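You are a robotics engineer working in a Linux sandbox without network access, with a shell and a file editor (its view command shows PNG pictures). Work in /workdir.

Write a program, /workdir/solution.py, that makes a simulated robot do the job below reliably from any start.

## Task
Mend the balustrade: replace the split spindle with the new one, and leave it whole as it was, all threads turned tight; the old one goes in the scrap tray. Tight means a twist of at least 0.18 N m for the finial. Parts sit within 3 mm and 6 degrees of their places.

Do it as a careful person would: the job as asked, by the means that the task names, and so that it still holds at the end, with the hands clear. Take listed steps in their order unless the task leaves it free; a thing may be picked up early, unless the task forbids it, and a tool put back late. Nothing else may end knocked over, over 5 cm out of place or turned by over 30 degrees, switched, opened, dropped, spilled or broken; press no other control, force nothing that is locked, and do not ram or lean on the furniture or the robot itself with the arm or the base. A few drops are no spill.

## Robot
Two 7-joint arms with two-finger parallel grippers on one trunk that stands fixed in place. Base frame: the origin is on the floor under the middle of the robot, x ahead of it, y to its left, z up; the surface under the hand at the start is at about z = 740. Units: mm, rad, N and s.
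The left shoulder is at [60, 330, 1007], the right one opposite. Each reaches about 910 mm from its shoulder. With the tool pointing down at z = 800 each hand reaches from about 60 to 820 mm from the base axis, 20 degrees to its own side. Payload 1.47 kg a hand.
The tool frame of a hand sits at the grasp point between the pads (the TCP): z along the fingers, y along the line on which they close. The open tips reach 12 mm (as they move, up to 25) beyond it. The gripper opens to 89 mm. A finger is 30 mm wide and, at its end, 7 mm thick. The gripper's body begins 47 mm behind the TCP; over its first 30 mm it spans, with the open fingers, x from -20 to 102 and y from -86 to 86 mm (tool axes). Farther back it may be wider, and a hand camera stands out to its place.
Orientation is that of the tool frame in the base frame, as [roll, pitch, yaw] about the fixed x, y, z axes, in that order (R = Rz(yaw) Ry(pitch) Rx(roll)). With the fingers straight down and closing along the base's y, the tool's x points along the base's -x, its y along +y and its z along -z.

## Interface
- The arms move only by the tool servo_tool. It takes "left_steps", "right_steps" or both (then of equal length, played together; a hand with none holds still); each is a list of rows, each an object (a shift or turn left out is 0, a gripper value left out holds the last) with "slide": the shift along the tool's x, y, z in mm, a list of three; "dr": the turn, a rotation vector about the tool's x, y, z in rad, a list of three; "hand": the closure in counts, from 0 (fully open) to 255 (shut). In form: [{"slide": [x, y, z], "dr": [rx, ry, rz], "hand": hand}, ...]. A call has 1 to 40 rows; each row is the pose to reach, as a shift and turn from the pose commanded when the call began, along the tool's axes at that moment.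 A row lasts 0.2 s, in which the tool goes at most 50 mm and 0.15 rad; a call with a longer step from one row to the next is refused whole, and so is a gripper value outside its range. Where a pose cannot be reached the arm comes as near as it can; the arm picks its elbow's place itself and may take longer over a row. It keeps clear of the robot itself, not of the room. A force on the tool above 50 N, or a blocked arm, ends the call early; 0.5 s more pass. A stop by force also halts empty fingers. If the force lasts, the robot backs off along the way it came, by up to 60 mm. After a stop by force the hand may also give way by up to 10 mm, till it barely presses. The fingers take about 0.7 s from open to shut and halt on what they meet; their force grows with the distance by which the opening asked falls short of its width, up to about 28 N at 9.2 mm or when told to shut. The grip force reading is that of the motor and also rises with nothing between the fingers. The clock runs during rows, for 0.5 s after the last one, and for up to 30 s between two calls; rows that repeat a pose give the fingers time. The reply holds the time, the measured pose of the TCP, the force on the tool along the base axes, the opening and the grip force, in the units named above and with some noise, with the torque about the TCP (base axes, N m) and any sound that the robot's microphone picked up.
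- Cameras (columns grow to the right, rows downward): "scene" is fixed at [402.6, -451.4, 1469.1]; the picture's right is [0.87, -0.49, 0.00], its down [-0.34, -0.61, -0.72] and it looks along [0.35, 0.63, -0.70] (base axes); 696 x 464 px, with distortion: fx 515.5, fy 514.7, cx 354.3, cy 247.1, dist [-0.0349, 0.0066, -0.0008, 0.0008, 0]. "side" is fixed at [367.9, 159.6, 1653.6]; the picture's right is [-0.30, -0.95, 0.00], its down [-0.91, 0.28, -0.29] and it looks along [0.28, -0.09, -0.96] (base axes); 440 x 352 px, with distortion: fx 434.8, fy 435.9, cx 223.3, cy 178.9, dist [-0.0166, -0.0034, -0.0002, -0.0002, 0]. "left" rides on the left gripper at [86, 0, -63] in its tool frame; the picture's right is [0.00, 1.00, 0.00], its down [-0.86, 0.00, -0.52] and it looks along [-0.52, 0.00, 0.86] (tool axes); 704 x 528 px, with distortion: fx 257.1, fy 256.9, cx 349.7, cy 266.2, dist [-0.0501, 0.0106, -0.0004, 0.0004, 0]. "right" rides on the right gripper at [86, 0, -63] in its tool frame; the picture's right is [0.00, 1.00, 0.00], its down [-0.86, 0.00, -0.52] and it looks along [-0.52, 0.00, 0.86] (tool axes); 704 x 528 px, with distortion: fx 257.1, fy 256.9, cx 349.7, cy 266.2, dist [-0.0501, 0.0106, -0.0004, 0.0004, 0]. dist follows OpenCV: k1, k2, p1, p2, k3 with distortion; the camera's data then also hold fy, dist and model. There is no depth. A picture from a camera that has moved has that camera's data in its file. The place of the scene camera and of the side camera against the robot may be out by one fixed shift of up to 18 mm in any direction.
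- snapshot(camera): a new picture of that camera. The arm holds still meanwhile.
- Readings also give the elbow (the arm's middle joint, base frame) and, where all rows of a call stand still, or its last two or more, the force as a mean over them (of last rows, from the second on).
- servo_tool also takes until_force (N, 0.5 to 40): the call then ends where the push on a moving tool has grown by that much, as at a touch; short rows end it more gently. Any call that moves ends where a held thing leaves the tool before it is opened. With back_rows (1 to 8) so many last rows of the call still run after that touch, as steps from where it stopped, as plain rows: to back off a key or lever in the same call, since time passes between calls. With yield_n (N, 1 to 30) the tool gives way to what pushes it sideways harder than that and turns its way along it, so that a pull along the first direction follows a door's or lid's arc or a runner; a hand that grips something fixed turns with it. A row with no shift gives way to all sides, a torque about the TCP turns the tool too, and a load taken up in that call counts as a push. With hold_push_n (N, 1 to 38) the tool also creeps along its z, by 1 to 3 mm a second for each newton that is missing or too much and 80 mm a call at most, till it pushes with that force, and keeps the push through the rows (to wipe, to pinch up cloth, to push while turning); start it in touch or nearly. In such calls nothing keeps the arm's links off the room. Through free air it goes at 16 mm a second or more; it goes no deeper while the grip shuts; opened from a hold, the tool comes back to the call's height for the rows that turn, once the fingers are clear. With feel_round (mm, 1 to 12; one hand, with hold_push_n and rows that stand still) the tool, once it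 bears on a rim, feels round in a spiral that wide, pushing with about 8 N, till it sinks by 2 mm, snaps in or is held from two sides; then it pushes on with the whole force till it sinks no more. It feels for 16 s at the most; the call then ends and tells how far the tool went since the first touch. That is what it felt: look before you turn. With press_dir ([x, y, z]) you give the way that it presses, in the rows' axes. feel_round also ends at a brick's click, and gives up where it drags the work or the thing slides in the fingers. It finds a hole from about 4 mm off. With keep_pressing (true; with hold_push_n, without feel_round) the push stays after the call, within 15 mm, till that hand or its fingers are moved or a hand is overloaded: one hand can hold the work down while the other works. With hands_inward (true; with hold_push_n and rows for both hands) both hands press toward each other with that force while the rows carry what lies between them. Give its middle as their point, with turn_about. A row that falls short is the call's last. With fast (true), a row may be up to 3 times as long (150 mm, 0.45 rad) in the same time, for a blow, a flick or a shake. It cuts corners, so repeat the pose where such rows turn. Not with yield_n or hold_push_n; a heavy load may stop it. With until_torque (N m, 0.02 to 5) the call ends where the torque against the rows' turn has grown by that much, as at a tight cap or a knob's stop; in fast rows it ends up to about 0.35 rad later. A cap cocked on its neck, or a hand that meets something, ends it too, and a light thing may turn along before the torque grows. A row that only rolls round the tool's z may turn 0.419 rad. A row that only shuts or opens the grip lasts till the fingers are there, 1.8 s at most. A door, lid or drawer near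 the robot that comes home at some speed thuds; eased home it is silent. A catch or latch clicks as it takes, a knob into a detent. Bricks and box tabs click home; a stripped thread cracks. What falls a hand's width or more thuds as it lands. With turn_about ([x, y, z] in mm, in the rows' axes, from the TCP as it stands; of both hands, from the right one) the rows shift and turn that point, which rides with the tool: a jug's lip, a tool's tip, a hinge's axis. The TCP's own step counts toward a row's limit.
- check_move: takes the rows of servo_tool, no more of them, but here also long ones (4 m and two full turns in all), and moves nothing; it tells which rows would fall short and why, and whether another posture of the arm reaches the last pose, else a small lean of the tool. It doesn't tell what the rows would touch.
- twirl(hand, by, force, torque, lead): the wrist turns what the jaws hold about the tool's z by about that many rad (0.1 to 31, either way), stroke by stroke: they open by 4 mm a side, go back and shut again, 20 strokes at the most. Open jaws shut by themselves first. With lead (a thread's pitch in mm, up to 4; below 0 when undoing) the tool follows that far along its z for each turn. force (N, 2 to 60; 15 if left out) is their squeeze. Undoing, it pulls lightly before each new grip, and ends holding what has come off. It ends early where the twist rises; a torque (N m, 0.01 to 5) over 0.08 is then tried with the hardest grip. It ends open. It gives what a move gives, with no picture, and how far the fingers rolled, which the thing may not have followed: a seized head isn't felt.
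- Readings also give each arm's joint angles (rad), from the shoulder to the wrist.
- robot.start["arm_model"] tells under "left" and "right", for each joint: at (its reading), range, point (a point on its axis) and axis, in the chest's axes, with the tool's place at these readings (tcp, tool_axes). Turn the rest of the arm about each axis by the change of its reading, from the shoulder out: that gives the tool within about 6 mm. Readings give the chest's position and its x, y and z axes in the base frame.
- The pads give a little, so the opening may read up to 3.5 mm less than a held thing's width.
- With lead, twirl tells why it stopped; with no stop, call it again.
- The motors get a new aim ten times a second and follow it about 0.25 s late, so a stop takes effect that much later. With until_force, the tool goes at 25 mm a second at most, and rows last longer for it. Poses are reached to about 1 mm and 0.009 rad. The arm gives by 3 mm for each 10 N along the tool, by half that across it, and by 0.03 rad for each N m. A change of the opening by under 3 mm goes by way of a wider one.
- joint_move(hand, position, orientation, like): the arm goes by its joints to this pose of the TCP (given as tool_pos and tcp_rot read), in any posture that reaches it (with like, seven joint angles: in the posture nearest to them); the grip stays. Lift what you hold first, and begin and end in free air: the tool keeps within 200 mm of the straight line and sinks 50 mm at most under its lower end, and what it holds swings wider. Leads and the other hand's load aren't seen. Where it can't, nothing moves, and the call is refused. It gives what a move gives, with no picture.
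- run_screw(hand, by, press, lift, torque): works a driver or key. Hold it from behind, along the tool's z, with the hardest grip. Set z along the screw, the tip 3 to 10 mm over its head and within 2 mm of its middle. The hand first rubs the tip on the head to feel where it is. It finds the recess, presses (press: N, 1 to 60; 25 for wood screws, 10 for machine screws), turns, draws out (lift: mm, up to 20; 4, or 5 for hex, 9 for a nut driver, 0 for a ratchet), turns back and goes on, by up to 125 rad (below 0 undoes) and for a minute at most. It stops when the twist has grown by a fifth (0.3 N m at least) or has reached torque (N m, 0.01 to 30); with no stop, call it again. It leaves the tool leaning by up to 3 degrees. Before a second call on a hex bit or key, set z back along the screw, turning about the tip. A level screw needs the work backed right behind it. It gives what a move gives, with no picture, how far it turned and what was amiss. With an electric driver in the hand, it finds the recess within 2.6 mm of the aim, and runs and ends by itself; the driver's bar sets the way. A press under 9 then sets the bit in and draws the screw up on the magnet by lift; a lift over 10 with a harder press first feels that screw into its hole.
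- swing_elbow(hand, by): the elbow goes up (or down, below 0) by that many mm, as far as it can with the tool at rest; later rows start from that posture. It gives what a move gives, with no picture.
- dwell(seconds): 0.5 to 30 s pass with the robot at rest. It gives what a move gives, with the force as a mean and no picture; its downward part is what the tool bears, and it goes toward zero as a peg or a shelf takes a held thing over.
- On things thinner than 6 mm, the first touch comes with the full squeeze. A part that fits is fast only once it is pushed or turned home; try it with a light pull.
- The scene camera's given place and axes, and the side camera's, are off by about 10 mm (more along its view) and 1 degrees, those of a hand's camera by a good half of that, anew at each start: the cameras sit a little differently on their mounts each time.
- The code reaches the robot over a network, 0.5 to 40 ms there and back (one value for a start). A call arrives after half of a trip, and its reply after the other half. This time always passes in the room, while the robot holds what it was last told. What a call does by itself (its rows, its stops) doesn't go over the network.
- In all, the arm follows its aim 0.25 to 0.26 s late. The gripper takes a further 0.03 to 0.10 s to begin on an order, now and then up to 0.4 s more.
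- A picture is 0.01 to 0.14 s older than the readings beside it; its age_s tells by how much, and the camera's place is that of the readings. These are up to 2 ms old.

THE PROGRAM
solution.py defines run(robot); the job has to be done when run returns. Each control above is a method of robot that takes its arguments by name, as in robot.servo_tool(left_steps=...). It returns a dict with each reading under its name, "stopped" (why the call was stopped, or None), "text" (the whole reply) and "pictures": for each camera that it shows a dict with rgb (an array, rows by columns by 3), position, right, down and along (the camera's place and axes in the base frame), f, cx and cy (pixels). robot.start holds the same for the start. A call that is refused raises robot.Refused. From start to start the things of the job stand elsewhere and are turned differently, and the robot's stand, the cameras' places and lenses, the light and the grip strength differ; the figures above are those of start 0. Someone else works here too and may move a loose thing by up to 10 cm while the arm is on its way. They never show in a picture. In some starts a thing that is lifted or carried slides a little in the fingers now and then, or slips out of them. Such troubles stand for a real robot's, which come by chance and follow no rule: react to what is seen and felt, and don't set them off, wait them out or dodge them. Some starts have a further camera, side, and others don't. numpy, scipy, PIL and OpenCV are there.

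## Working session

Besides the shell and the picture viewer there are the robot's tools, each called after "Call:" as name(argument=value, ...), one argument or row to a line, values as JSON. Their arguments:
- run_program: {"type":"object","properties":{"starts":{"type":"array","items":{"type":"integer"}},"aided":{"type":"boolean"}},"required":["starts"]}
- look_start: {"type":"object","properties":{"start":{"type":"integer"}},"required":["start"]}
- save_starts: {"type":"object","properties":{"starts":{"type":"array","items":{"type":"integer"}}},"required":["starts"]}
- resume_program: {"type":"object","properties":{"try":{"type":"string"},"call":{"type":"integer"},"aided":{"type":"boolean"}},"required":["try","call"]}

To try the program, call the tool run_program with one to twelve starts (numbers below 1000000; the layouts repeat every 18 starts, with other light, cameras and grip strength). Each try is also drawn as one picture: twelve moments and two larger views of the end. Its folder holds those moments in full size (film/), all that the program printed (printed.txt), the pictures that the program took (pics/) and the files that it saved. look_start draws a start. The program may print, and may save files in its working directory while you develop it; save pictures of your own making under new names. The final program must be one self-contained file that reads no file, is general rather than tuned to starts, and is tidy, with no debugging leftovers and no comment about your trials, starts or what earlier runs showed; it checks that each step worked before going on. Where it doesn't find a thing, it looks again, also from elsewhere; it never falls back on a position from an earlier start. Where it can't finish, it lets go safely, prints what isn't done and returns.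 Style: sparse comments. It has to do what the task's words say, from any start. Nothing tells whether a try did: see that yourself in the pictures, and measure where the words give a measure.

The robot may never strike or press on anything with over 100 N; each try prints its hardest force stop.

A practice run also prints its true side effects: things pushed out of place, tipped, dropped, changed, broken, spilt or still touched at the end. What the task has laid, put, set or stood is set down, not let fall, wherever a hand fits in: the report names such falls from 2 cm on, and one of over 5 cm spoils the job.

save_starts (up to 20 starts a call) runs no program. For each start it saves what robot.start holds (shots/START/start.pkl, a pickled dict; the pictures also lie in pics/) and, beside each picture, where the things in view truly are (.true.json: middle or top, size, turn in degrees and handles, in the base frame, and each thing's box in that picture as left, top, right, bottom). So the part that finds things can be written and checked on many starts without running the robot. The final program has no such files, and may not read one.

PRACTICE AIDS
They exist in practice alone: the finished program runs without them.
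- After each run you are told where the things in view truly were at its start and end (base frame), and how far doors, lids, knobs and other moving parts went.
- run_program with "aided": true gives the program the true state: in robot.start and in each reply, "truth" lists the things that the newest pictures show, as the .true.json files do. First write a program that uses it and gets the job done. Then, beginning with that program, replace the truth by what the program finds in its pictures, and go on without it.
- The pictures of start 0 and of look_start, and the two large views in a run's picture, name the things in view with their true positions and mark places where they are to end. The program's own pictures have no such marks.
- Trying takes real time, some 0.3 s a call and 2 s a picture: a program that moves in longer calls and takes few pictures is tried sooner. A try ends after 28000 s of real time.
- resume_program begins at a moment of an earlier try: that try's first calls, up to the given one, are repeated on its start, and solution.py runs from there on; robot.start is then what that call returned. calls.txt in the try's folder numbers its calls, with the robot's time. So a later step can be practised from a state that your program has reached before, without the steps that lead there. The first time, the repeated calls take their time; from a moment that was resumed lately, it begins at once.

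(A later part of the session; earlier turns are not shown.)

View /workdir/v/m_scene0.png

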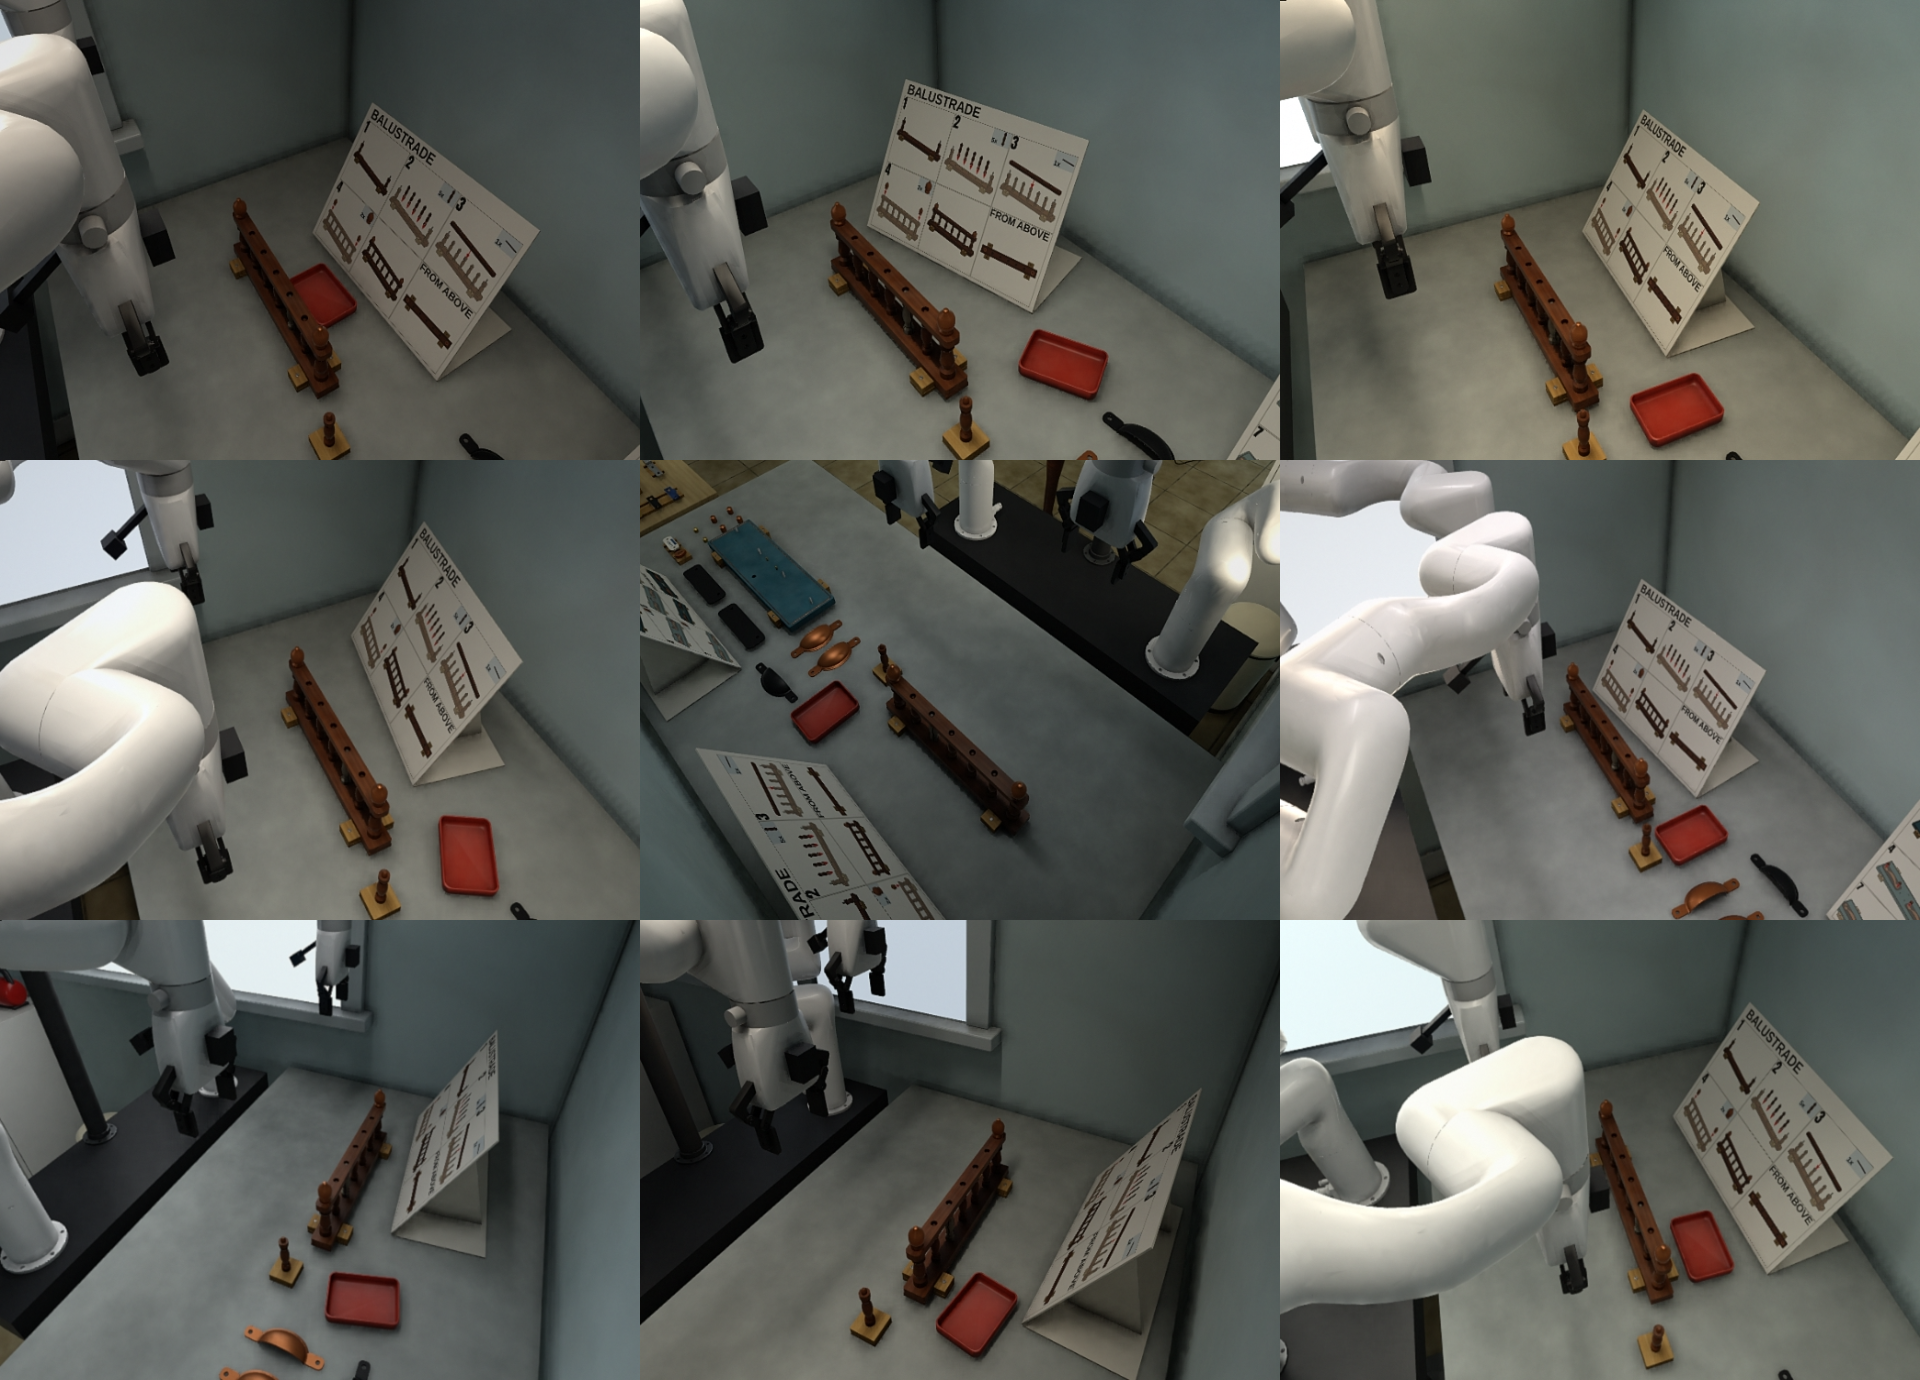

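View /workdir/v/a.png

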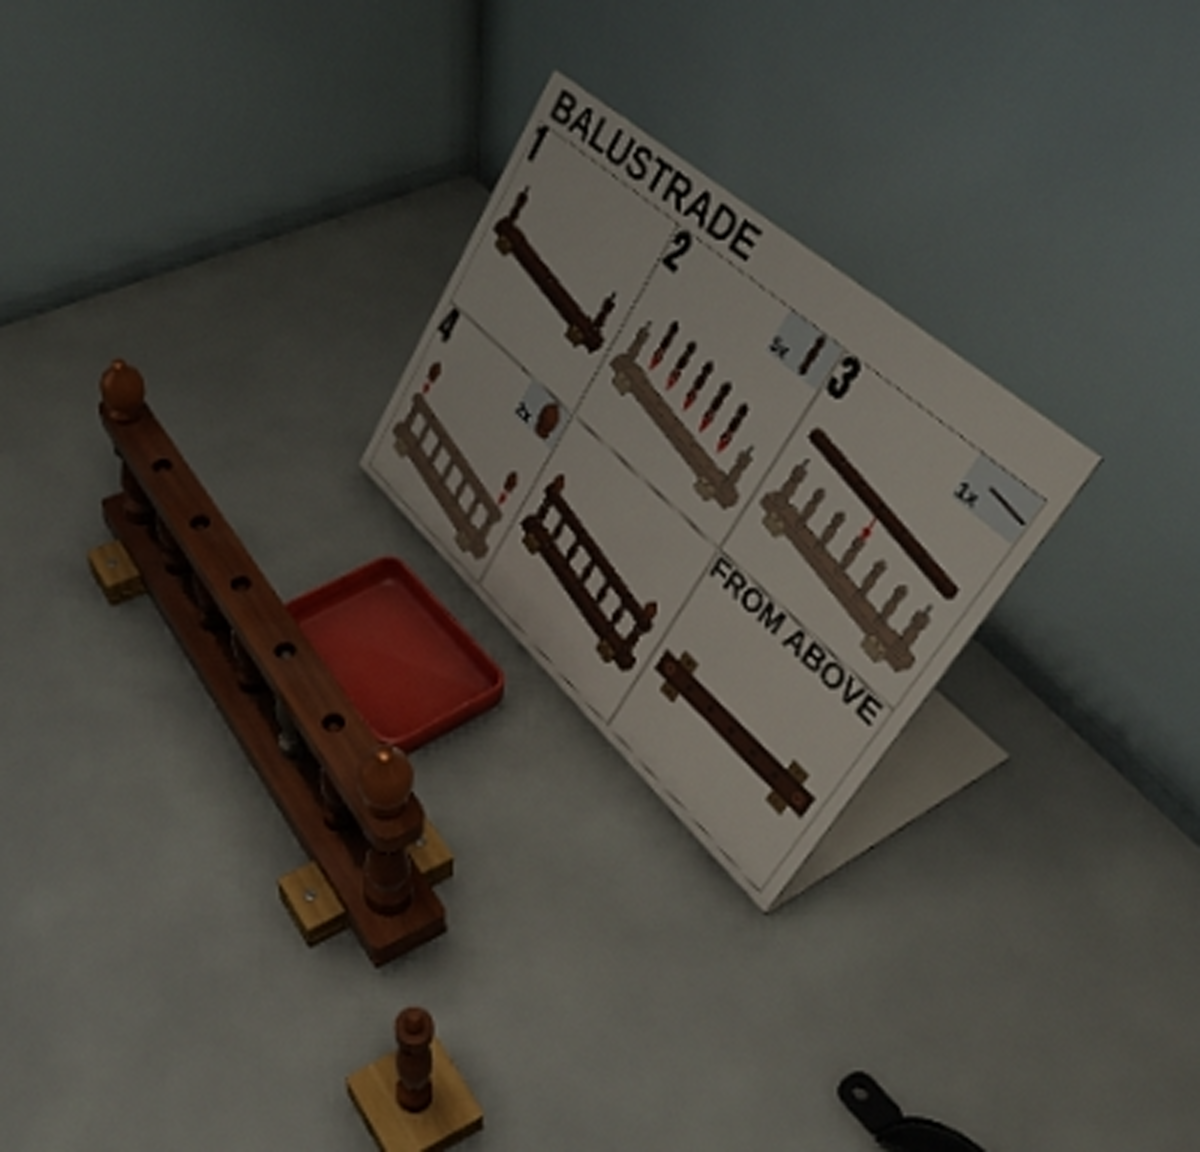

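```bash
mkdir -p /workdir/dev && cd /workdir && cat > dev/base.py <<'E'
import math
import cv2
import numpy as np
from scipy.spatial.transform import Rotation as Rot

DOWN = np.diag([-1.0, 1.0, -1.0])
def rz(a): return Rot.from_rotvec([0, 0, a]).as_matrix()
def ry(a): return Rot.from_rotvec([0, a, 0]).as_matrix()
def rx(a): return Rot.from_rotvec([a, 0, 0]).as_matrix()
np.set_printoptions(precision=2, suppress=True, linewidth=200)

class Arm:
    def __init__(s, robot, side):
        s.robot, s.side = robot, side
        s.take(robot.start); s.sync()
    def take(s, r):
        s.r = r
        s.p = np.array(r[s.side + '_tool_pos'], float)
        s.R = Rot.from_euler('xyz', r[s.side + '_tcp_rot']).as_matrix()
        s.f = np.array(r[s.side + '_force']); s.t = np.array(r[s.side + '_ft_torque'])
        s.w = r[s.side + '_gripper_width']; s.q = np.array(r[s.side + '_joint angles'])
        return r
    def sync(s):
        s.cp, s.cR = s.p.copy(), s.R.copy()
    def show(s, tag=''):
        print(tag, s.side, 't', s.r['time'], 'p', s.p, 'dp', s.p - s.cp, 'dr', Rot.from_matrix(s.R @ s.cR.T).as_rotvec() * 1000, 'f', s.f, 'tq', s.t, 'w', s.w, 'gf', s.r[s.side + '_grasp_force'], 'q', s.q, s.r['stopped'], s.extra())
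    def extra(s):
        return [l for l in s.r['text'].split('\n') if not l.startswith(('left_', 'right_', 'chest', 'time'))]
    def go(s, p, R=None, step=40, hand=None, hold=0, **kw):
        p = np.array(p, float); R = s.cR if R is None else R
        d = s.cR.T @ (p - s.cp); w = Rot.from_matrix(s.cR.T @ R).as_rotvec()
        n = max(1, math.ceil(np.linalg.norm(d) / step), math.ceil(np.linalg.norm(w) / 0.14))
        rows = [dict(slide=(d * i / n).tolist(), dr=(w * i / n).tolist()) for i in range(1, n + 1)]
        rows += [dict(rows[-1]) for _ in range(hold)]
        if hand is not None: rows[0]['hand'] = hand
        r = s.take(s.robot.servo_tool(**{s.side + '_steps': rows}, **kw))
        s.cp, s.cR = p, R
        if r['stopped'] or 'hold_push_n' in kw or 'yield_n' in kw:
            s.show('  (resync)'); s.sync()
        return r
    def grip(s, h):
        return s.take(s.robot.servo_tool(**{s.side + '_steps': [dict(hand=h)]}))
    def snap(s):
        return s.robot.snapshot(camera=s.side)

def things(r, name):
    return [t for t in r['truth'] if t['name'] == name]
E
cat > dev/e1.py <<'E'
def run(robot):
    L, R = Arm(robot, 'left'), Arm(robot, 'right')
    print(robot.start.keys(), type(robot.start.get('truth')), [a for a in dir(robot) if not a.startswith('_')])
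    r = L.go([610, 255, 950], DOWN); L.show(); print(r.keys(), r['pictures'].keys())
    r = L.snap(); print(r.keys(), r['text'])
    R.go([610, -75, 950], DOWN); R.show(); R.snap()
    L.go([610, 255, 900]); L.show(); L.snap()
    L.go([610, 255, 1000]); L.go([450, 350, 1050])
    R.go([560, 35, 1000]); R.show(); R.snap()
    R.go([540, 35, 880], ry(-0.6) @ DOWN); R.show(); R.snap()
    R.go([560, -75, 850], ry(-0.8) @ DOWN); R.show(); R.snap()
    R.go([500, -75, 850]);
    R.go([520, -172, 830], ry(-0.8) @ DOWN); R.show(); R.snap()
    for h in (50, 100, 150, 200, 230, 255):
        R.grip(h); R.show(h)
    R.snap()
    robot.snapshot(camera='scene')
E
cat dev/base.py dev/e1.py > solution.py
```

```text
(no output)
```

Call:
run_program(
  starts=[0],
  aided=true,
)

```text
start 0: the program ran to its end; ended at 23 s after 25 calls; force stops 0; side effects: none; picture: runs/002_start0/film.png
truly, at the start (base frame, mm): spindle middle [610.0, 200.0, 805.0], turned -90.0 degrees; spindle middle [610.0, 145.0, 805.0], turned -90.0 degrees; spindle middle [610.0, 90.0, 805.0], turned -90.0 degrees; spindle middle [570.0, -172.0, 793.0], turned -90.0 degrees; spindle middle [610.0, -20.0, 805.0], turned -90.0 degrees; top rail middle [610.0, 90.0, 848.0], turned -90.0 degrees; finial middle [610.0, 255.0, 875.0], turned -90.0 degrees; finial middle [610.0, -75.0, 875.0], turned -90.0 degrees; split spindle middle [610.0, 35.0, 805.0], turned -90.0 degrees; scrap tray top [698.0, 80.0, 744.0], turned 4.0 degrees
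truly, at the end (base frame, mm): spindle middle [610.0, 200.0, 805.0], turned -90.0 degrees; spindle middle [610.0, 145.0, 805.0], turned -90.0 degrees; spindle middle [610.0, 90.0, 805.0], turned -90.0 degrees; spindle middle [570.0, -172.0, 793.0], turned -90.0 degrees; spindle middle [610.0, -20.0, 805.0], turned -90.0 degrees; top rail middle [610.0, 90.0, 848.0], turned -90.0 degrees; finial middle [610.0, 255.0, 875.0], turned -90.0 degrees; finial middle [610.0, -75.0, 875.0], turned -90.0 degrees; split spindle middle [610.0, 35.0, 805.0], turned -90.0 degrees; scrap tray top [698.0, 80.0, 744.0], turned 4.0 degrees; copper cup pull middle [630.0, -290.0, 752.0], turned 0.0 degrees; copper cup pull middle [630.0, -365.0, 752.0], turned 0.0 degrees; unwaxed cup pull middle [780.0, -339.0, 752.0], turned -86.0 degrees; scrap tray middle [698.0, 80.0, 751.0], turned 4.0 degrees; leaflet middle [872.0, 41.0, 873.0], turned -87.0 degrees; backplate middle [745.0, -540.0, 750.0], turned -90.0 degrees
0.6] dr [-0.41  0.   -0.59] f [ 0.2  0.2 -0.7] tq [-0.02  0.02 -0.02] w 88.6 gf 0.1 q [ 0.78  0.53 -0.22  1.24  0.11  1.38 -2.57] None ["right joints allow a turn about the tool's z of: [5.934, -0.524]"]
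 right t 13.6 p [540.6  38.9 877.5] dp [ 0.6  3.9 -2.5] dr [ 0.34 -2.    3.82] f [0.2 0.1 0.3] tq [ 0.02  0.02 -0.01] w 88.6 gf 0.1 q [ 1.21  0.39 -0.53  2.05 -0.61  0.36 -1.85] None ["right joints allow a turn about the tool's z of: [6.109, -1.396]"]
 right t 14.8 p [563.1 -73.7 851.1] dp [3.1 1.3 1.1] dr [ 1.11  1.   -0.45] f [ 0.7 -0.7 -0.3] tq [0.02 0.03 0.01] w 88.6 gf 0.0 q [ 1.61  0.71 -1.27  2.25 -1.17 -0.23 -1.23] None ["right joints allow a turn about the tool's z of: [6.283, -2.793]"]
 right t 17.0 p [ 521.  -171.6  832. ] dp [1.  0.4 2. ] dr [-1.11  1.    0.45] f [ 0.5  0.  -0.7] tq [-0.01 -0.05  0.04] w 88.6 gf 0.1 q [ 1.69  1.09 -1.52  2.57 -0.93 -0.74 -1.37] None ["right joints allow a turn about the tool's z of: [6.283, -2.269]"]
50 right t 17.9 p [ 520.9 -172.   831.8] dp [0.9 0.  1.8] dr [-1.11  1.    0.45] f [ 0.2  0.5 -0.7] tq [0. 0. 0.] w 71.9 gf 0.1 q [ 1.69  1.09 -1.52  2.57 -0.92 -0.74 -1.37] None ["right joints allow a turn about the tool's z of: [6.283, -2.269]"]
100 right t 18.8 p [ 520.9 -172.1  831.8] dp [ 0.9 -0.1  1.8] dr [-1.11  1.    0.45] f [-0.1 -0.8  0.8] tq [-0.01  0.02  0.  ] w 53.9 gf 0.0 q [ 1.69  1.09 -1.52  2.57 -0.92 -0.74 -1.37] None ["right joints allow a turn about the tool's z of: [6.283, -2.269]"]
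150 right t 19.8 p [ 520.9 -172.   831.8] dp [0.9 0.  1.8] dr [-1.11  1.    0.45] f [-1.5  0.  -0.2] tq [-0.03  0.03  0.  ] w 36.7 gf 0.1 q [ 1.69  1.09 -1.52  2.57 -0.92 -0.74 -1.37] None ["right joints allow a turn about the tool's z of: [6.283, -2.269]"]
200 right t 20.7 p [ 520.9 -172.   831.8] dp [0.9 0.  1.8] dr [-1.11  1.    0.45] f [ 0.3  0.4 -0.7] tq [ 0.03 -0.01 -0.01] w 18.8 gf 0.1 q [ 1.69  1.09 -1.52  2.57 -0.92 -0.74 -1.37] None ["right joints allow a turn about the tool's z of: [6.283, -2.269]"]
230 right t 21.6 p [ 520.9 -172.   831.8] dp [0.9 0.  1.8] dr [-1.11  1.    0.45] f [-0.4  0.   0.3] tq [-0.02  0.03  0.  ] w 7.8 gf 0.1 q [ 1.69  1.09 -1.52  2.57 -0.92 -0.74 -1.37] None ["right joints allow a turn about the tool's z of: [6.283, -2.269]"]
255 right t 22.5 p [ 520.9 -172.   831.8] dp [0.9 0.  1.8] dr [-1.11  1.    0.45] f [-0.7  0.6  0.1] tq [-0.01  0.   -0.02] w 0.0 gf 22.5 q [ 1.69  1.09 -1.52  2.57 -0.92 -0.74 -1.37] None ["right joints allow a turn about the tool's z of: [6.283, -2.269]"]
```

```bash
cd /workdir; head -c 2500 runs/002_start0/printed.txt; ls runs/002_start0 runs/002_start0/pics; head -8 runs/002_start0/calls.txt
```

```text
dict_keys(['stopped', 'text', 'time', 'left_tool_pos', 'left_tcp_rot', 'left_force', 'left_ft_torque', 'left_gripper_width', 'left_grasp_force', 'left_joint angles', 'left_elbow', 'right_tool_pos', 'right_tcp_rot', 'right_force', 'right_ft_torque', 'right_gripper_width', 'right_grasp_force', 'right_joint angles', 'right_elbow', 'chest position', 'chest axes', 'truth', 'pictures', 'arm_model']) <class 'list'> ['Refused', 'start']
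 left t 2.7 p [610.9 252.3 950.5] dp [ 0.9 -2.7  0.5] dr [0.59 0.   1.59] f [-0.6  0.1  0.1] tq [ 0.01 -0.01  0.03] w 88.8 gf 0.0 q [ 0.37  0.31 -0.27  1.7   0.09  1.14 -3.06] None ["left joints allow a turn about the tool's z of: [0.0, -6.283]"]
dict_keys(['stopped', 'text', 'time', 'left_tool_pos', 'left_tcp_rot', 'left_force', 'left_ft_torque', 'left_gripper_width', 'left_grasp_force', 'left_joint angles', 'left_elbow', 'right_tool_pos', 'right_tcp_rot', 'right_force', 'right_ft_torque', 'right_gripper_width', 'right_grasp_force', 'right_joint angles', 'right_elbow', "left joints allow a turn about the tool's z of", 'chest position', 'chest axes', 'truth', 'pictures']) dict_keys([])
dict_keys(['stopped', 'text', 'taken', 'truth', 'pictures']) taken
 right t 5.4 p [609.9 -73.5 950.1] dp [-0.1  1.5  0.1] dr [-0.41  0.   -0.59] f [-0.1  0.1  0.1] tq [ 0.    0.01 -0.01] w 88.6 gf 0.1 q [ 0.62  0.49 -0.24  1.44  0.12  1.22 -2.78] None ["right joints allow a turn about the tool's z of: [6.283, -0.349]"]
 left t 6.5 p [610.8 251.7 900.5] dp [ 0.8 -3.3  0.5] dr [0.59 2.   1.59] f [ 0.1 -1.1  0.4] tq [0.01 0.   0.  ] w 88.8 gf 0.0 q [ 0.36  0.36 -0.25  1.78  0.1   1.01 -3.07] None ["left joints allow a turn about the tool's z of: [0.0, -6.283]"]
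 right t 11.9 p [558.1  35.2 999.4] dp [-1.9  0.2 -0.6] dr [-0.41  0.   -0.59] f [ 0.2  0.2 -0.7] tq [-0.02  0.02 -0.02] w 88.6 gf 0.1 q [ 0.78  0.53 -0.22  1.24  0.11  1.38 -2.57] None ["right joints allow a turn about the tool's z of: [5.934, -0.524]"]
 right t 13.6 p [540.6  38.9 877.5] dp [ 0.6  3.9 -2.5] dr [ 0.34 -2.    3.82] f [0.2 0.1 0.3] tq [ 0.02  0.02 -0.01] w 88.6 gf 0.1 q [ 1.21  0.39 -0.53  2.05 -0.61  0.36 -1.85] None ["right joints allow a turn about the tool's z of: [6.109, -1.396]"]
 right t 14.8 p [563.1 -73.7 851.1] dp [3.1 1.3 1.1] dr [ 1.11  1.   -0.45] f [ 0.7 -0.7 -0.3] tq [0.02 0.03 0.01] w 88.6 gf 0.0 q [ 1.61  0.71 -1.27  2.25 -1.17 -0.23 -1.23] None ["right joints allow a turn about the tool's z of: [6.283, -2.793]"]
 right t 17.0 p [ 521.  -171.6  832. ] dp [1.  0.4 runs/002_start0:
calls.txt
film
film.png
pics
printed.txt
solution.py

runs/002_start0/pics:
000_left.json
000_left.png
000_right.json
000_right.png
000_scene.json
000_scene.png
000_side.json
000_side.png
002_left.json
002_left.png
005_right.json
005_right.png
007_left.json
007_left.png
012_right.json
012_right.png
014_right.json
014_right.png
016_right.json
016_right.png
020_right.json
020_right.png
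028_right.json
028_right.png
029_scene.json
029_scene.png
1 2.7 s servo_tool
2 2.7 s snapshot
3 5.4 s servo_tool
4 5.4 s snapshot
5 6.5 s servo_tool
6 6.5 s snapshot
7 7.7 s servo_tool
8 9.8 s servo_tool
```

```bash
cd /workdir; cat > dev/mont.py <<'E'
import sys,cv2,numpy as np
# mont.py out cols scale files...
out,cols,sc=sys.argv[1],int(sys.argv[2]),float(sys.argv[3])
ims=[]
for f in sys.argv[4:]:
    crop=None
    if ':' in f: f,c=f.split(':'); crop=list(map(int,c.split(',')))
    im=cv2.imread(f)
    if crop: im=im[crop[1]:crop[3],crop[0]:crop[2]]
    im=(255*(im/255.)**0.7).astype(np.uint8)
    im=cv2.resize(im,None,fx=sc,fy=sc,interpolation=cv2.INTER_CUBIC if sc>1 else cv2.INTER_AREA)
    cv2.putText(im,'/'.join(f.split('/')[-3::2])[:-4],(3,14),0,0.5,(0,255,255),1)
    ims.append(im)
h=max(i.shape[0] for i in ims);w=max(i.shape[1] for i in ims)
rows=-(-len(ims)//cols)
M=np.zeros((rows*h,cols*w,3),np.uint8)
for k,i in enumerate(ims): M[k//cols*h:k//cols*h+i.shape[0],k%cols*w:k%cols*w+i.shape[1]]=i
cv2.imwrite(out,M)
E
P=runs/002_start0/pics; python3 dev/mont.py v/a.png 2 1 $P/005_right.png $P/007_left.png $P/012_right.png $P/014_right.png $P/016_right.png $P/028_right.png
```

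```text
(no output)
```

View /workdir/v/a.png

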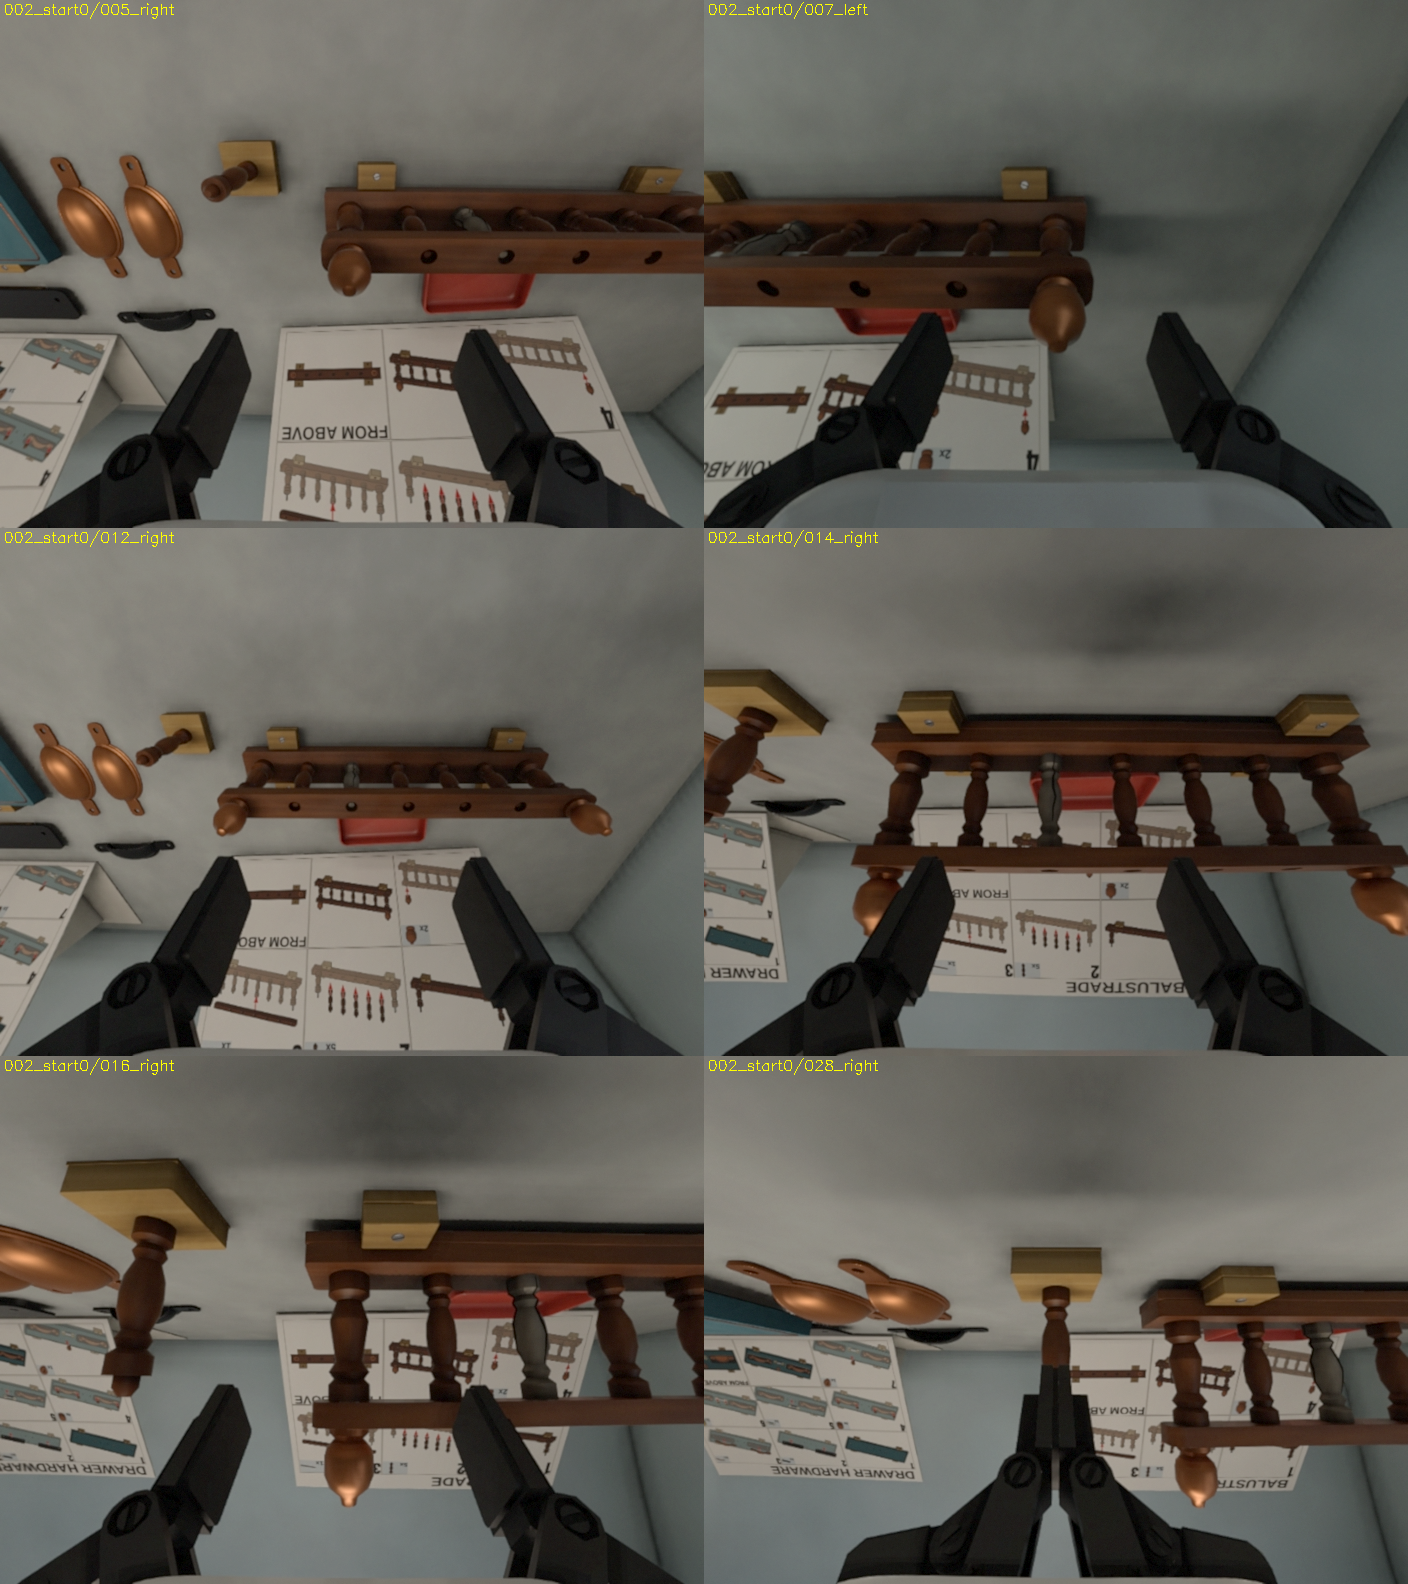

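```bash
cd /workdir; cat >> dev/base.py <<'E'

def settle(a, p, R, n=3, tag=''):
    p = np.array(p, float)
    for i in range(n):
        e = p - a.p
        a.go(a.cp + e, R @ a.R.T @ a.cR)
        print(tag, 'settle', a.p - p, Rot.from_matrix(a.R @ R.T).as_rotvec() * 1000)
def tr(robot, cam, *names):
    r = robot.snapshot(camera=cam)
    for t in r['truth']:
        if t['name'] in names: print('   T', {k: v for k, v in t.items() if k not in ('size', 'box')})
    return r
E
sed -i "s/if not l.startswith(('left_', 'right_', 'chest', 'time'))/if not l.startswith(('left_', 'right_', 'chest', 'time', 'left joints', 'right joints'))/" dev/base.py
cat > dev/e2.py <<'E'
def run(robot):
    L, R = Arm(robot, 'left'), Arm(robot, 'right')
    R.go([610, -75, 950], DOWN); R.show()
    R.go(R.cp, hold=4); R.show('hold')
    settle(R, [610, -75, 950], DOWN)
    R.go(R.cp + [0, 0, -68], hand=120); R.show()
    settle(R, [610, -75, 882], DOWN, 2)
    R.go(R.cp, hold=4); R.show('zero')
    R.grip(190); R.show('grip'); R.go(R.cp, hold=4); R.show('hold')
    R.grip(255); R.show('grip'); R.go(R.cp, hold=4); R.show('hold')
    for dy in (1, -1, -1, 1):
        R.go(R.cp + [0, dy, 0], hold=5); R.show('dy%g' % dy)
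    R.snap()
    R.grip(120)
    Q = rz(-np.pi / 2) @ DOWN
    R.go(R.cp, Q); settle(R, [610, -75, 882], Q, 2)
    R.go(R.cp, hold=4); R.show('zero')
    R.grip(255); R.show('grip'); R.go(R.cp, hold=4); R.show('hold')
    R.snap()
    R.grip(120)
    Q = rz(-np.pi + 0.01) @ DOWN
    R.go(R.cp, Q); settle(R, [610, -75, 882], Q, 2)
    R.go(R.cp, hold=4); R.show('zero')
    R.grip(255); R.show('grip'); R.go(R.cp, hold=4); R.show('hold')
    R.snap()
    for by in (-3, -6, -12):
        r = R.take(robot.twirl(hand='right', by=by, force=30, lead=-2)); R.show('twirl'); R.sync()
        tr(robot, 'right', 'finial')
E
cat dev/base.py dev/e2.py > solution.py
```

```text
(no output)
```

Call:
run_program(
  starts=[0],
  aided=true,
)

```text
start 0: the program ran to its end; ended at 145 s after 40 calls; force stops 0; side effects: none; picture: runs/003_start0/film.png
truly, at the start (base frame, mm): spindle middle [610.0, 200.0, 805.0], turned -90.0 degrees; spindle middle [610.0, 145.0, 805.0], turned -90.0 degrees; spindle middle [610.0, 90.0, 805.0], turned -90.0 degrees; spindle middle [570.0, -172.0, 793.0], turned -90.0 degrees; spindle middle [610.0, -20.0, 805.0], turned -90.0 degrees; top rail middle [610.0, 90.0, 848.0], turned -90.0 degrees; finial middle [610.0, 255.0, 875.0], turned -90.0 degrees; finial middle [610.0, -75.0, 875.0], turned -90.0 degrees; split spindle middle [610.0, 35.0, 805.0], turned -90.0 degrees; scrap tray top [698.0, 80.0, 744.0], turned 4.0 degrees
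truly, at the end (base frame, mm): spindle middle [610.0, 200.0, 805.0], turned -90.0 degrees; spindle middle [610.0, 145.0, 805.0], turned -90.0 degrees; spindle middle [610.0, 90.0, 805.0], turned -90.0 degrees; spindle middle [570.0, -172.0, 793.0], turned -90.0 degrees; spindle middle [610.0, -20.0, 805.0], turned -90.0 degrees; top rail middle [610.0, 90.0, 848.0], turned -90.0 degrees; finial middle [610.0, 255.0, 875.0], turned -90.0 degrees; finial middle [610.0, -75.0, 879.0], turned 33.0 degrees; split spindle middle [610.0, 35.0, 805.0], turned -90.0 degrees; scrap tray top [698.0, 80.0, 744.0], turned 4.0 degrees; scrap tray middle [698.0, 80.0, 751.0], turned 4.0 degrees; copper cup pull middle [630.0, -290.0, 752.0], turned 0.0 degrees; leaflet middle [872.0, 41.0, 873.0], turned -87.0 degrees; copper cup pull middle [630.0, -365.0, 752.0], turned 0.0 degrees; unwaxed cup pull middle [780.0, -339.0, 752.0], turned -86.0 degrees
   0.02] w 47.0 gf 0.1 q [ 0.85  0.6  -0.54  1.55  0.34  1.09 -1.33] None []
grip right t 30.8 p [610.  -74.9 882.7] dp [ 0.4  0.5 -0.1] dr [ 2.01  4.57 -1.39] f [-0.2 -0.1  0.4] tq [ 0.05  0.13 -0.02] w 26.9 gf 27.8 q [ 0.85  0.6  -0.54  1.55  0.34  1.09 -1.33] None []
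hold right t 32.4 p [610.  -74.9 882.7] dp [ 0.4  0.5 -0.1] dr [ 2.01  4.57 -1.39] f [-0.1  0.2  0.4] tq [ 0.07  0.05 -0.02] w 26.9 gf 27.8 q [ 0.85  0.6  -0.54  1.55  0.34  1.09 -1.33] None []
 settle [0.4 0.3 0.4] [ 0.43 -2.    2.  ]
 settle [ 0.1 -0.6  0. ] [ 3.56  5.02 -7.01]
zero right t 39.2 p [609.7 -75.3 882.2] dp [-0.1  0.1  0.6] dr [2.42 0.01 0.99] f [0.5 0.5 0.7] tq [ 0.04  0.   -0.01] w 47.2 gf 0.1 q [ 1.04  0.69 -0.81  1.53  0.54  1.15  0.11] None []
grip right t 40.3 p [609.4 -74.9 882.4] dp [-0.4  0.5  0.8] dr [2.42 0.01 0.99] f [-0.1  0.9  0.5] tq [ 0.   -0.02  0.  ] w 26.7 gf 27.7 q [ 1.04  0.69 -0.81  1.53  0.54  1.15  0.11] None []
hold right t 41.8 p [609.4 -74.9 882.4] dp [-0.4  0.5  0.8] dr [2.42 0.01 0.99] f [-0.2  1.4  0.1] tq [ 0.05 -0.04 -0.04] w 26.7 gf 28.1 q [ 1.04  0.69 -0.81  1.53  0.54  1.15  0.11] None []
twirl right t 52.4 p [610.6 -75.  882.9] dp [0.8 0.4 1.3] dr [  12.06   -0.13 3002.98] f [ 0.  -0.5  0.2] tq [0.04 0.03 0.  ] w 39.9 gf 0.1 q [ 0.57  0.55 -0.18  1.54  0.1   1.06 -2.64] None ['fingers rolled: -3.002', 'strokes: 2']
   T {'name': 'finial', 'centre': [610.0, 255.0, 875.0], 'yaw': -90.0, 'tilt': 0, 'foot_top_z': [855.0, 896.0]}
   T {'name': 'finial', 'centre': [610.0, -75.0, 876.0], 'yaw': 82.0, 'tilt': 0, 'foot_top_z': [855.0, 896.0]}
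twirl right t 84.9 p [610.3 -74.6 883.7] dp [-0.3  0.4  0.8] dr [  -2.47   -1.39 -278.99] f [ 0.1  1.2 -0.1] tq [-0.04  0.06  0.01] w 39.9 gf 0.1 q [ 0.35  0.54  0.11  1.55 -0.07  1.06 -2.25] None ['fingers rolled: -6.004', 'strokes: 3']
   T {'name': 'finial', 'centre': [610.0, 255.0, 875.0], 'yaw': -90.0, 'tilt': 0, 'foot_top_z': [855.0, 896.0]}
   T {'name': 'finial', 'centre': [610.0, -75.0, 877.0], 'yaw': 66.0, 'tilt': 0, 'foot_top_z': [856.0, 897.0]}
twirl right t 144.8 p [609.9 -74.6 887.2] dp [-0.4  0.   3.5] dr [  -4.71  -17.13 -556.94] f [-0.6 -0.1  0.7] tq [-0.02  0.01  0.02] w 39.4 gf 0.0 q [ 0.2   0.55  0.3   1.55 -0.19  1.06 -1.62] None ['fingers rolled: -12.008', 'strokes: 5']
   T {'name': 'finial', 'centre': [610.0, 255.0, 875.0], 'yaw': -90.0, 'tilt': 0, 'foot_top_z': [855.0, 896.0]}
   T {'name': 'finial', 'centre': [610.0, -75.0, 879.0], 'yaw': 33.0, 'tilt': 0, 'foot_top_z': [858.0, 899.0]}
```

```bash
cd /workdir; cat $(ls -d runs/* | tail -1)/printed.txt | sed 's/ q \[[^]]*\]//' | head -32
```

```text
 right t 2.7 p [609.9 -76.8 951.3] dp [-0.1 -1.8  1.3] dr [-0.41 -0.    1.59] f [-0.1  0.7 -0.6] tq [0.01 0.01 0.  ] w 88.6 gf 0.0 None []
hold right t 5.0 p [610.8 -77.8 949.6] dp [ 0.8 -2.8 -0.4] dr [-0.41  0.   -0.59] f [-0.6 -0.3 -0.3] tq [ 0.01  0.01 -0.02] w 88.6 gf 0.0 None []
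 settle [-0.6  1.9 -0.2] [-0.41 -0.    1.59]
 settle [ 0.6 -0.7  1.3] [-0.41  0.   -0.59]
 settle [ 0.   1.3 -0.7] [-0.41 -0.    1.59]
 right t 8.1 p [606.6 -74.8 880.1] dp [-2.6 -1.4 -1.2] dr [ 0.37 -0.    2.  ] f [ 0.  -0.3  0. ] tq [-0.02 -0.02  0.01] w 46.8 gf 0.0 None []
 settle [ 0.   0.5 -0.1] [1.59 0.   1.59]
 settle [ 1.2 -0.1 -0.1] [ 1.59 -2.    1.59]
zero right t 11.1 p [611.3 -74.6 882.7] dp [-1.3 -0.5 -0.6] dr [ 3.55 -1.99  5.19] f [ 0.2  0.3 -0.2] tq [ 0.01 -0.03 -0.02] w 46.8 gf 0.1 None []
grip right t 12.0 p [611.3 -74.6 882.7] dp [-1.3 -0.5 -0.6] dr [ 3.55 -1.99  5.19] f [ 0.1 -0.3  0.4] tq [0.03 0.02 0.02] w 26.6 gf 8.0 None []
hold right t 13.5 p [611.3 -74.6 882.7] dp [-1.3 -0.5 -0.6] dr [ 3.55 -1.99  5.19] f [-0.2  0.1  0. ] tq [ 0.03 -0.01  0.02] w 26.6 gf 8.2 None []
grip right t 14.4 p [611.3 -74.6 882.7] dp [-1.3 -0.5 -0.6] dr [ 3.55 -1.99  5.19] f [ 0.1  0.3 -0.2] tq [0.01 0.01 0.02] w 26.6 gf 25.9 None []
hold right t 16.0 p [611.3 -74.6 882.7] dp [-1.3 -0.5 -0.6] dr [ 3.55 -1.99  5.19] f [ 0.1 -0.3 -0.6] tq [ 0.    0.01 -0.01] w 26.6 gf 26.6 None []
dy1 right t 17.7 p [611.3 -74.6 882.7] dp [-1.3 -1.5 -0.6] dr [ 3.55 -1.99  5.19] f [ 0.  -2.4  0.7] tq [-0.01 -0.02  0.04] w 26.6 gf 26.4 None []
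dy-1 right t 19.4 p [611.3 -74.5 882.7] dp [-1.3 -0.4 -0.6] dr [1.56 0.01 5.19] f [-2.  -3.5  0.6] tq [ 0.05  0.   -0.01] w 26.6 gf 26.7 None []
dy-1 right t 21.1 p [611.3 -74.6 882.7] dp [-1.3  0.5 -0.6] dr [3.56 0.01 5.19] f [-3.   0.   0.9] tq [-0.07 -0.02 -0.01] w 26.6 gf 26.0 None []
dy1 right t 22.9 p [611.3 -74.6 882.7] dp [-1.3 -0.5 -0.6] dr [3.56 0.01 5.19] f [-2.8 -0.7  0.3] tq [-0.06  0.01  0.  ] w 26.6 gf 26.7 None []
 settle [ 0.4  0.1 -0.1] [-4.01  3.59  3.2 ]
 settle [0.4 0.1 0.6] [ 3.    0.58 -5.8 ]
zero right t 29.7 p [610.5 -74.9 882.6] dp [ 0.9  0.5 -0.2] dr [ 2.    3.57 -1.39] f [-0.4 -1.   0.7] tq [0.   0.   0.02] w 47.0 gf 0.1 None []
grip right t 30.8 p [610.  -74.9 882.7] dp [ 0.4  0.5 -0.1] dr [ 2.01  4.57 -1.39] f [-0.2 -0.1  0.4] tq [ 0.05  0.13 -0.02] w 26.9 gf 27.8 None []
hold right t 32.4 p [610.  -74.9 882.7] dp [ 0.4  0.5 -0.1] dr [ 2.01  4.57 -1.39] f [-0.1  0.2  0.4] tq [ 0.07  0.05 -0.02] w 26.9 gf 27.8 None []
 settle [0.4 0.3 0.4] [ 0.43 -2.    2.  ]
 settle [ 0.1 -0.6  0. ] [ 3.56  5.02 -7.01]
zero right t 39.2 p [609.7 -75.3 882.2] dp [-0.1  0.1  0.6] dr [2.42 0.01 0.99] f [0.5 0.5 0.7] tq [ 0.04  0.   -0.01] w 47.2 gf 0.1 None []
grip right t 40.3 p [609.4 -74.9 882.4] dp [-0.4  0.5  0.8] dr [2.42 0.01 0.99] f [-0.1  0.9  0.5] tq [ 0.   -0.02  0.  ] w 26.7 gf 27.7 None []
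hold right t 41.8 p [609.4 -74.9 882.4] dp [-0.4  0.5  0.8] dr [2.42 0.01 0.99] f [-0.2  1.4  0.1] tq [ 0.05 -0.04 -0.04] w 26.7 gf 28.1 None []
twirl right t 52.4 p [610.6 -75.  882.9] dp [0.8 0.4 1.3] dr [  12.06   -0.13 3002.98] f [ 0.  -0.5  0.2] tq [0.04 0.03 0.  ] w 39.9 gf 0.1 None ['fingers rolled: -3.002', 'strokes: 2']
   T {'name': 'finial', 'centre': [610.0, 255.0, 875.0], 'yaw': -90.0, 'tilt': 0, 'foot_top_z': [855.0, 896.0]}
   T {'name': 'finial', 'centre': [610.0, -75.0, 876.0], 'yaw': 82.0, 'tilt': 0, 'foot_top_z': [855.0, 896.0]}
twirl right t 84.9 p [610.3 -74.6 883.7] dp [-0.3  0.4  0.8] dr [  -2.47   -1.39 -278.99] f [ 0.1  1.2 -0.1] tq [-0.04  0.06  0.01] w 39.9 gf 0.1 None ['fingers rolled: -6.004', 'strokes: 3']
   T {'name': 'finial', 'centre': [610.0, 255.0, 875.0], 'yaw': -90.0, 'tilt': 0, 'foot_top_z': [855.0, 896.0]}
```

```bash
cd /workdir; cat > dev/e3.py <<'E'
def run(robot):
    L, R = Arm(robot, 'left'), Arm(robot, 'right')
    for by in (-12, -12, -12, -12):
        r = R.take(robot.twirl(hand='right', by=by, force=30, lead=-1)); R.show('twirl'); R.sync()
        tr(robot, 'right', 'finial')
        if R.w < 30: break
    R.go(R.cp + [0, 0, 30]); R.show(); tr(robot, 'right', 'finial')
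    R.go(R.cp + [0, 0, 20], rz(-np.pi/2) @ DOWN); R.show()
    L.go([480, 150, 1000], rz(-0.6) @ ry(-0.9) @ DOWN); L.show()
    L.go([540, -20, 890], rz(-0.6) @ ry(-0.9) @ DOWN); L.show(); L.snap()
    robot.snapshot(camera='scene')
E
cat dev/base.py dev/e3.py > solution.py; tail -3 runs/003_start0/calls.txt
```

```text
38 84.9 s snapshot
39 144.8 s twirl
40 144.8 s snapshot
```

Call:
resume_program(
  try="003_start0",
  call=39,
  aided=true,
)

```text
start 0: the program ran to its end; ended at 235 s after 11 calls; force stops 0; side effects: gal finial1 is still touched; picture: runs/004_start0/film.png
truly, at the start (base frame, mm): spindle middle [610.0, 200.0, 805.0], turned -90.0 degrees; spindle middle [610.0, 145.0, 805.0], turned -90.0 degrees; spindle middle [610.0, 90.0, 805.0], turned -90.0 degrees; spindle middle [570.0, -172.0, 793.0], turned -90.0 degrees; spindle middle [610.0, -20.0, 805.0], turned -90.0 degrees; top rail middle [610.0, 90.0, 848.0], turned -90.0 degrees; finial middle [610.0, 255.0, 875.0], turned -90.0 degrees; finial middle [610.0, -75.0, 875.0], turned -90.0 degrees; split spindle middle [610.0, 35.0, 805.0], turned -90.0 degrees; scrap tray top [698.0, 80.0, 744.0], turned 4.0 degrees
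truly, at the end (base frame, mm): spindle middle [610.0, 200.0, 805.0], turned -90.0 degrees; spindle middle [610.0, 145.0, 805.0], turned -90.0 degrees; spindle middle [610.0, 90.0, 805.0], turned -90.0 degrees; spindle middle [570.0, -172.0, 793.0], turned -90.0 degrees; spindle middle [610.0, -20.0, 805.0], turned -90.0 degrees; top rail middle [610.0, 90.0, 848.0], turned -90.0 degrees; finial middle [610.0, 255.0, 875.0], turned -90.0 degrees; finial middle [610.0, -74.0, 936.0], turned 179.0 degrees; split spindle middle [610.0, 35.0, 805.0], turned -90.0 degrees; scrap tray top [698.0, 80.0, 744.0], turned 4.0 degrees; scrap tray middle [698.0, 80.0, 751.0], turned 4.0 degrees; copper cup pull middle [630.0, -290.0, 752.0], turned 0.0 degrees; leaflet middle [872.0, 41.0, 873.0], turned -87.0 degrees; copper cup pull middle [630.0, -365.0, 752.0], turned 0.0 degrees; unwaxed cup pull middle [780.0, -339.0, 752.0], turned -86.0 degrees
06  0.58  0.66  1.49 -0.38  1.19 -2.88] None []
   T {'name': 'finial', 'centre': [610.0, 255.0, 875.0], 'yaw': -90.0, 'tilt': 0, 'foot_top_z': [855.0, 896.0]}
   T {'name': 'finial', 'centre': [611.0, -73.0, 917.0], 'yaw': -69.0, 'tilt': 0, 'foot_top_z': [896.0, 937.0]}
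 right t 231.3 p [610.5 -74.2 945.5] dp [ 0.1  1.  -0.6] dr [ 0.   -3.59  2.2 ] f [ 0.3  0.  -0.2] tq [ 0.01 -0.03 -0.02] w 27.0 gf 28.1 q [ 0.18  0.5   0.34  1.45 -0.17  1.21 -1.03] None []
  (resync) left t 233.2 p [ 405.   232.8 1089.8] dp [-75.   82.8  89.8] dr [230.21 729.36 465.07] f [ 0.2 -0.5 -0.3] tq [-0.04 -0.01 -0.02] w 88.8 gf 0.0 q [ 0.69 -0.56 -0.31  2.21 -0.18  1.32 -2.79] stopped in row 3 (left hand): the arm was blocked (forearm on something outside); the commanded pose is now the measured one ['the left forearm leant on something, up to 25 N', 'stops so far: 1', 'stopped in row 3 (left hand): the arm was blocked (forearm on something outside); the commanded pose is now the measured one']
 left t 233.2 p [ 405.   232.8 1089.8] dp [0. 0. 0.] dr [0. 0. 0.] f [ 0.2 -0.5 -0.3] tq [-0.04 -0.01 -0.02] w 88.8 gf 0.0 q [ 0.69 -0.56 -0.31  2.21 -0.18  1.32 -2.79] stopped in row 3 (left hand): the arm was blocked (forearm on something outside); the commanded pose is now the measured one ['the left forearm leant on something, up to 25 N', 'stops so far: 1', 'stopped in row 3 (left hand): the arm was blocked (forearm on something outside); the commanded pose is now the measured one']
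  (resync) left t 234.8 p [ 405.9  234.2 1089.1] dp [-134.1  254.2  199.1] dr [231.2  729.09 468.  ] f [-0.5 -0.6 -0.6] tq [ 0.   -0.03 -0.02] w 88.8 gf 0.1 q [ 0.7  -0.56 -0.32  2.21 -0.19  1.32 -2.79] stopped in row 1 (left hand): the arm was blocked (forearm on something outside); the commanded pose is now the measured one ['the left forearm leant on something, up to 33 N', 'stops so far: 2', 'stopped in row 1 (left hand): the arm was blocked (forearm on something outside); the commanded pose is now the measured one']
 left t 234.8 p [ 405.9  234.2 1089.1] dp [0. 0. 0.] dr [0. 0. 0.] f [-0.5 -0.6 -0.6] tq [ 0.   -0.03 -0.02] w 88.8 gf 0.1 q [ 0.7  -0.56 -0.32  2.21 -0.19  1.32 -2.79] stopped in row 1 (left hand): the arm was blocked (forearm on something outside); the commanded pose is now the measured one ['the left forearm leant on something, up to 33 N', 'stops so far: 2', 'stopped in row 1 (left hand): the arm was blocked (forearm on something outside); the commanded pose is now the measured one']
```

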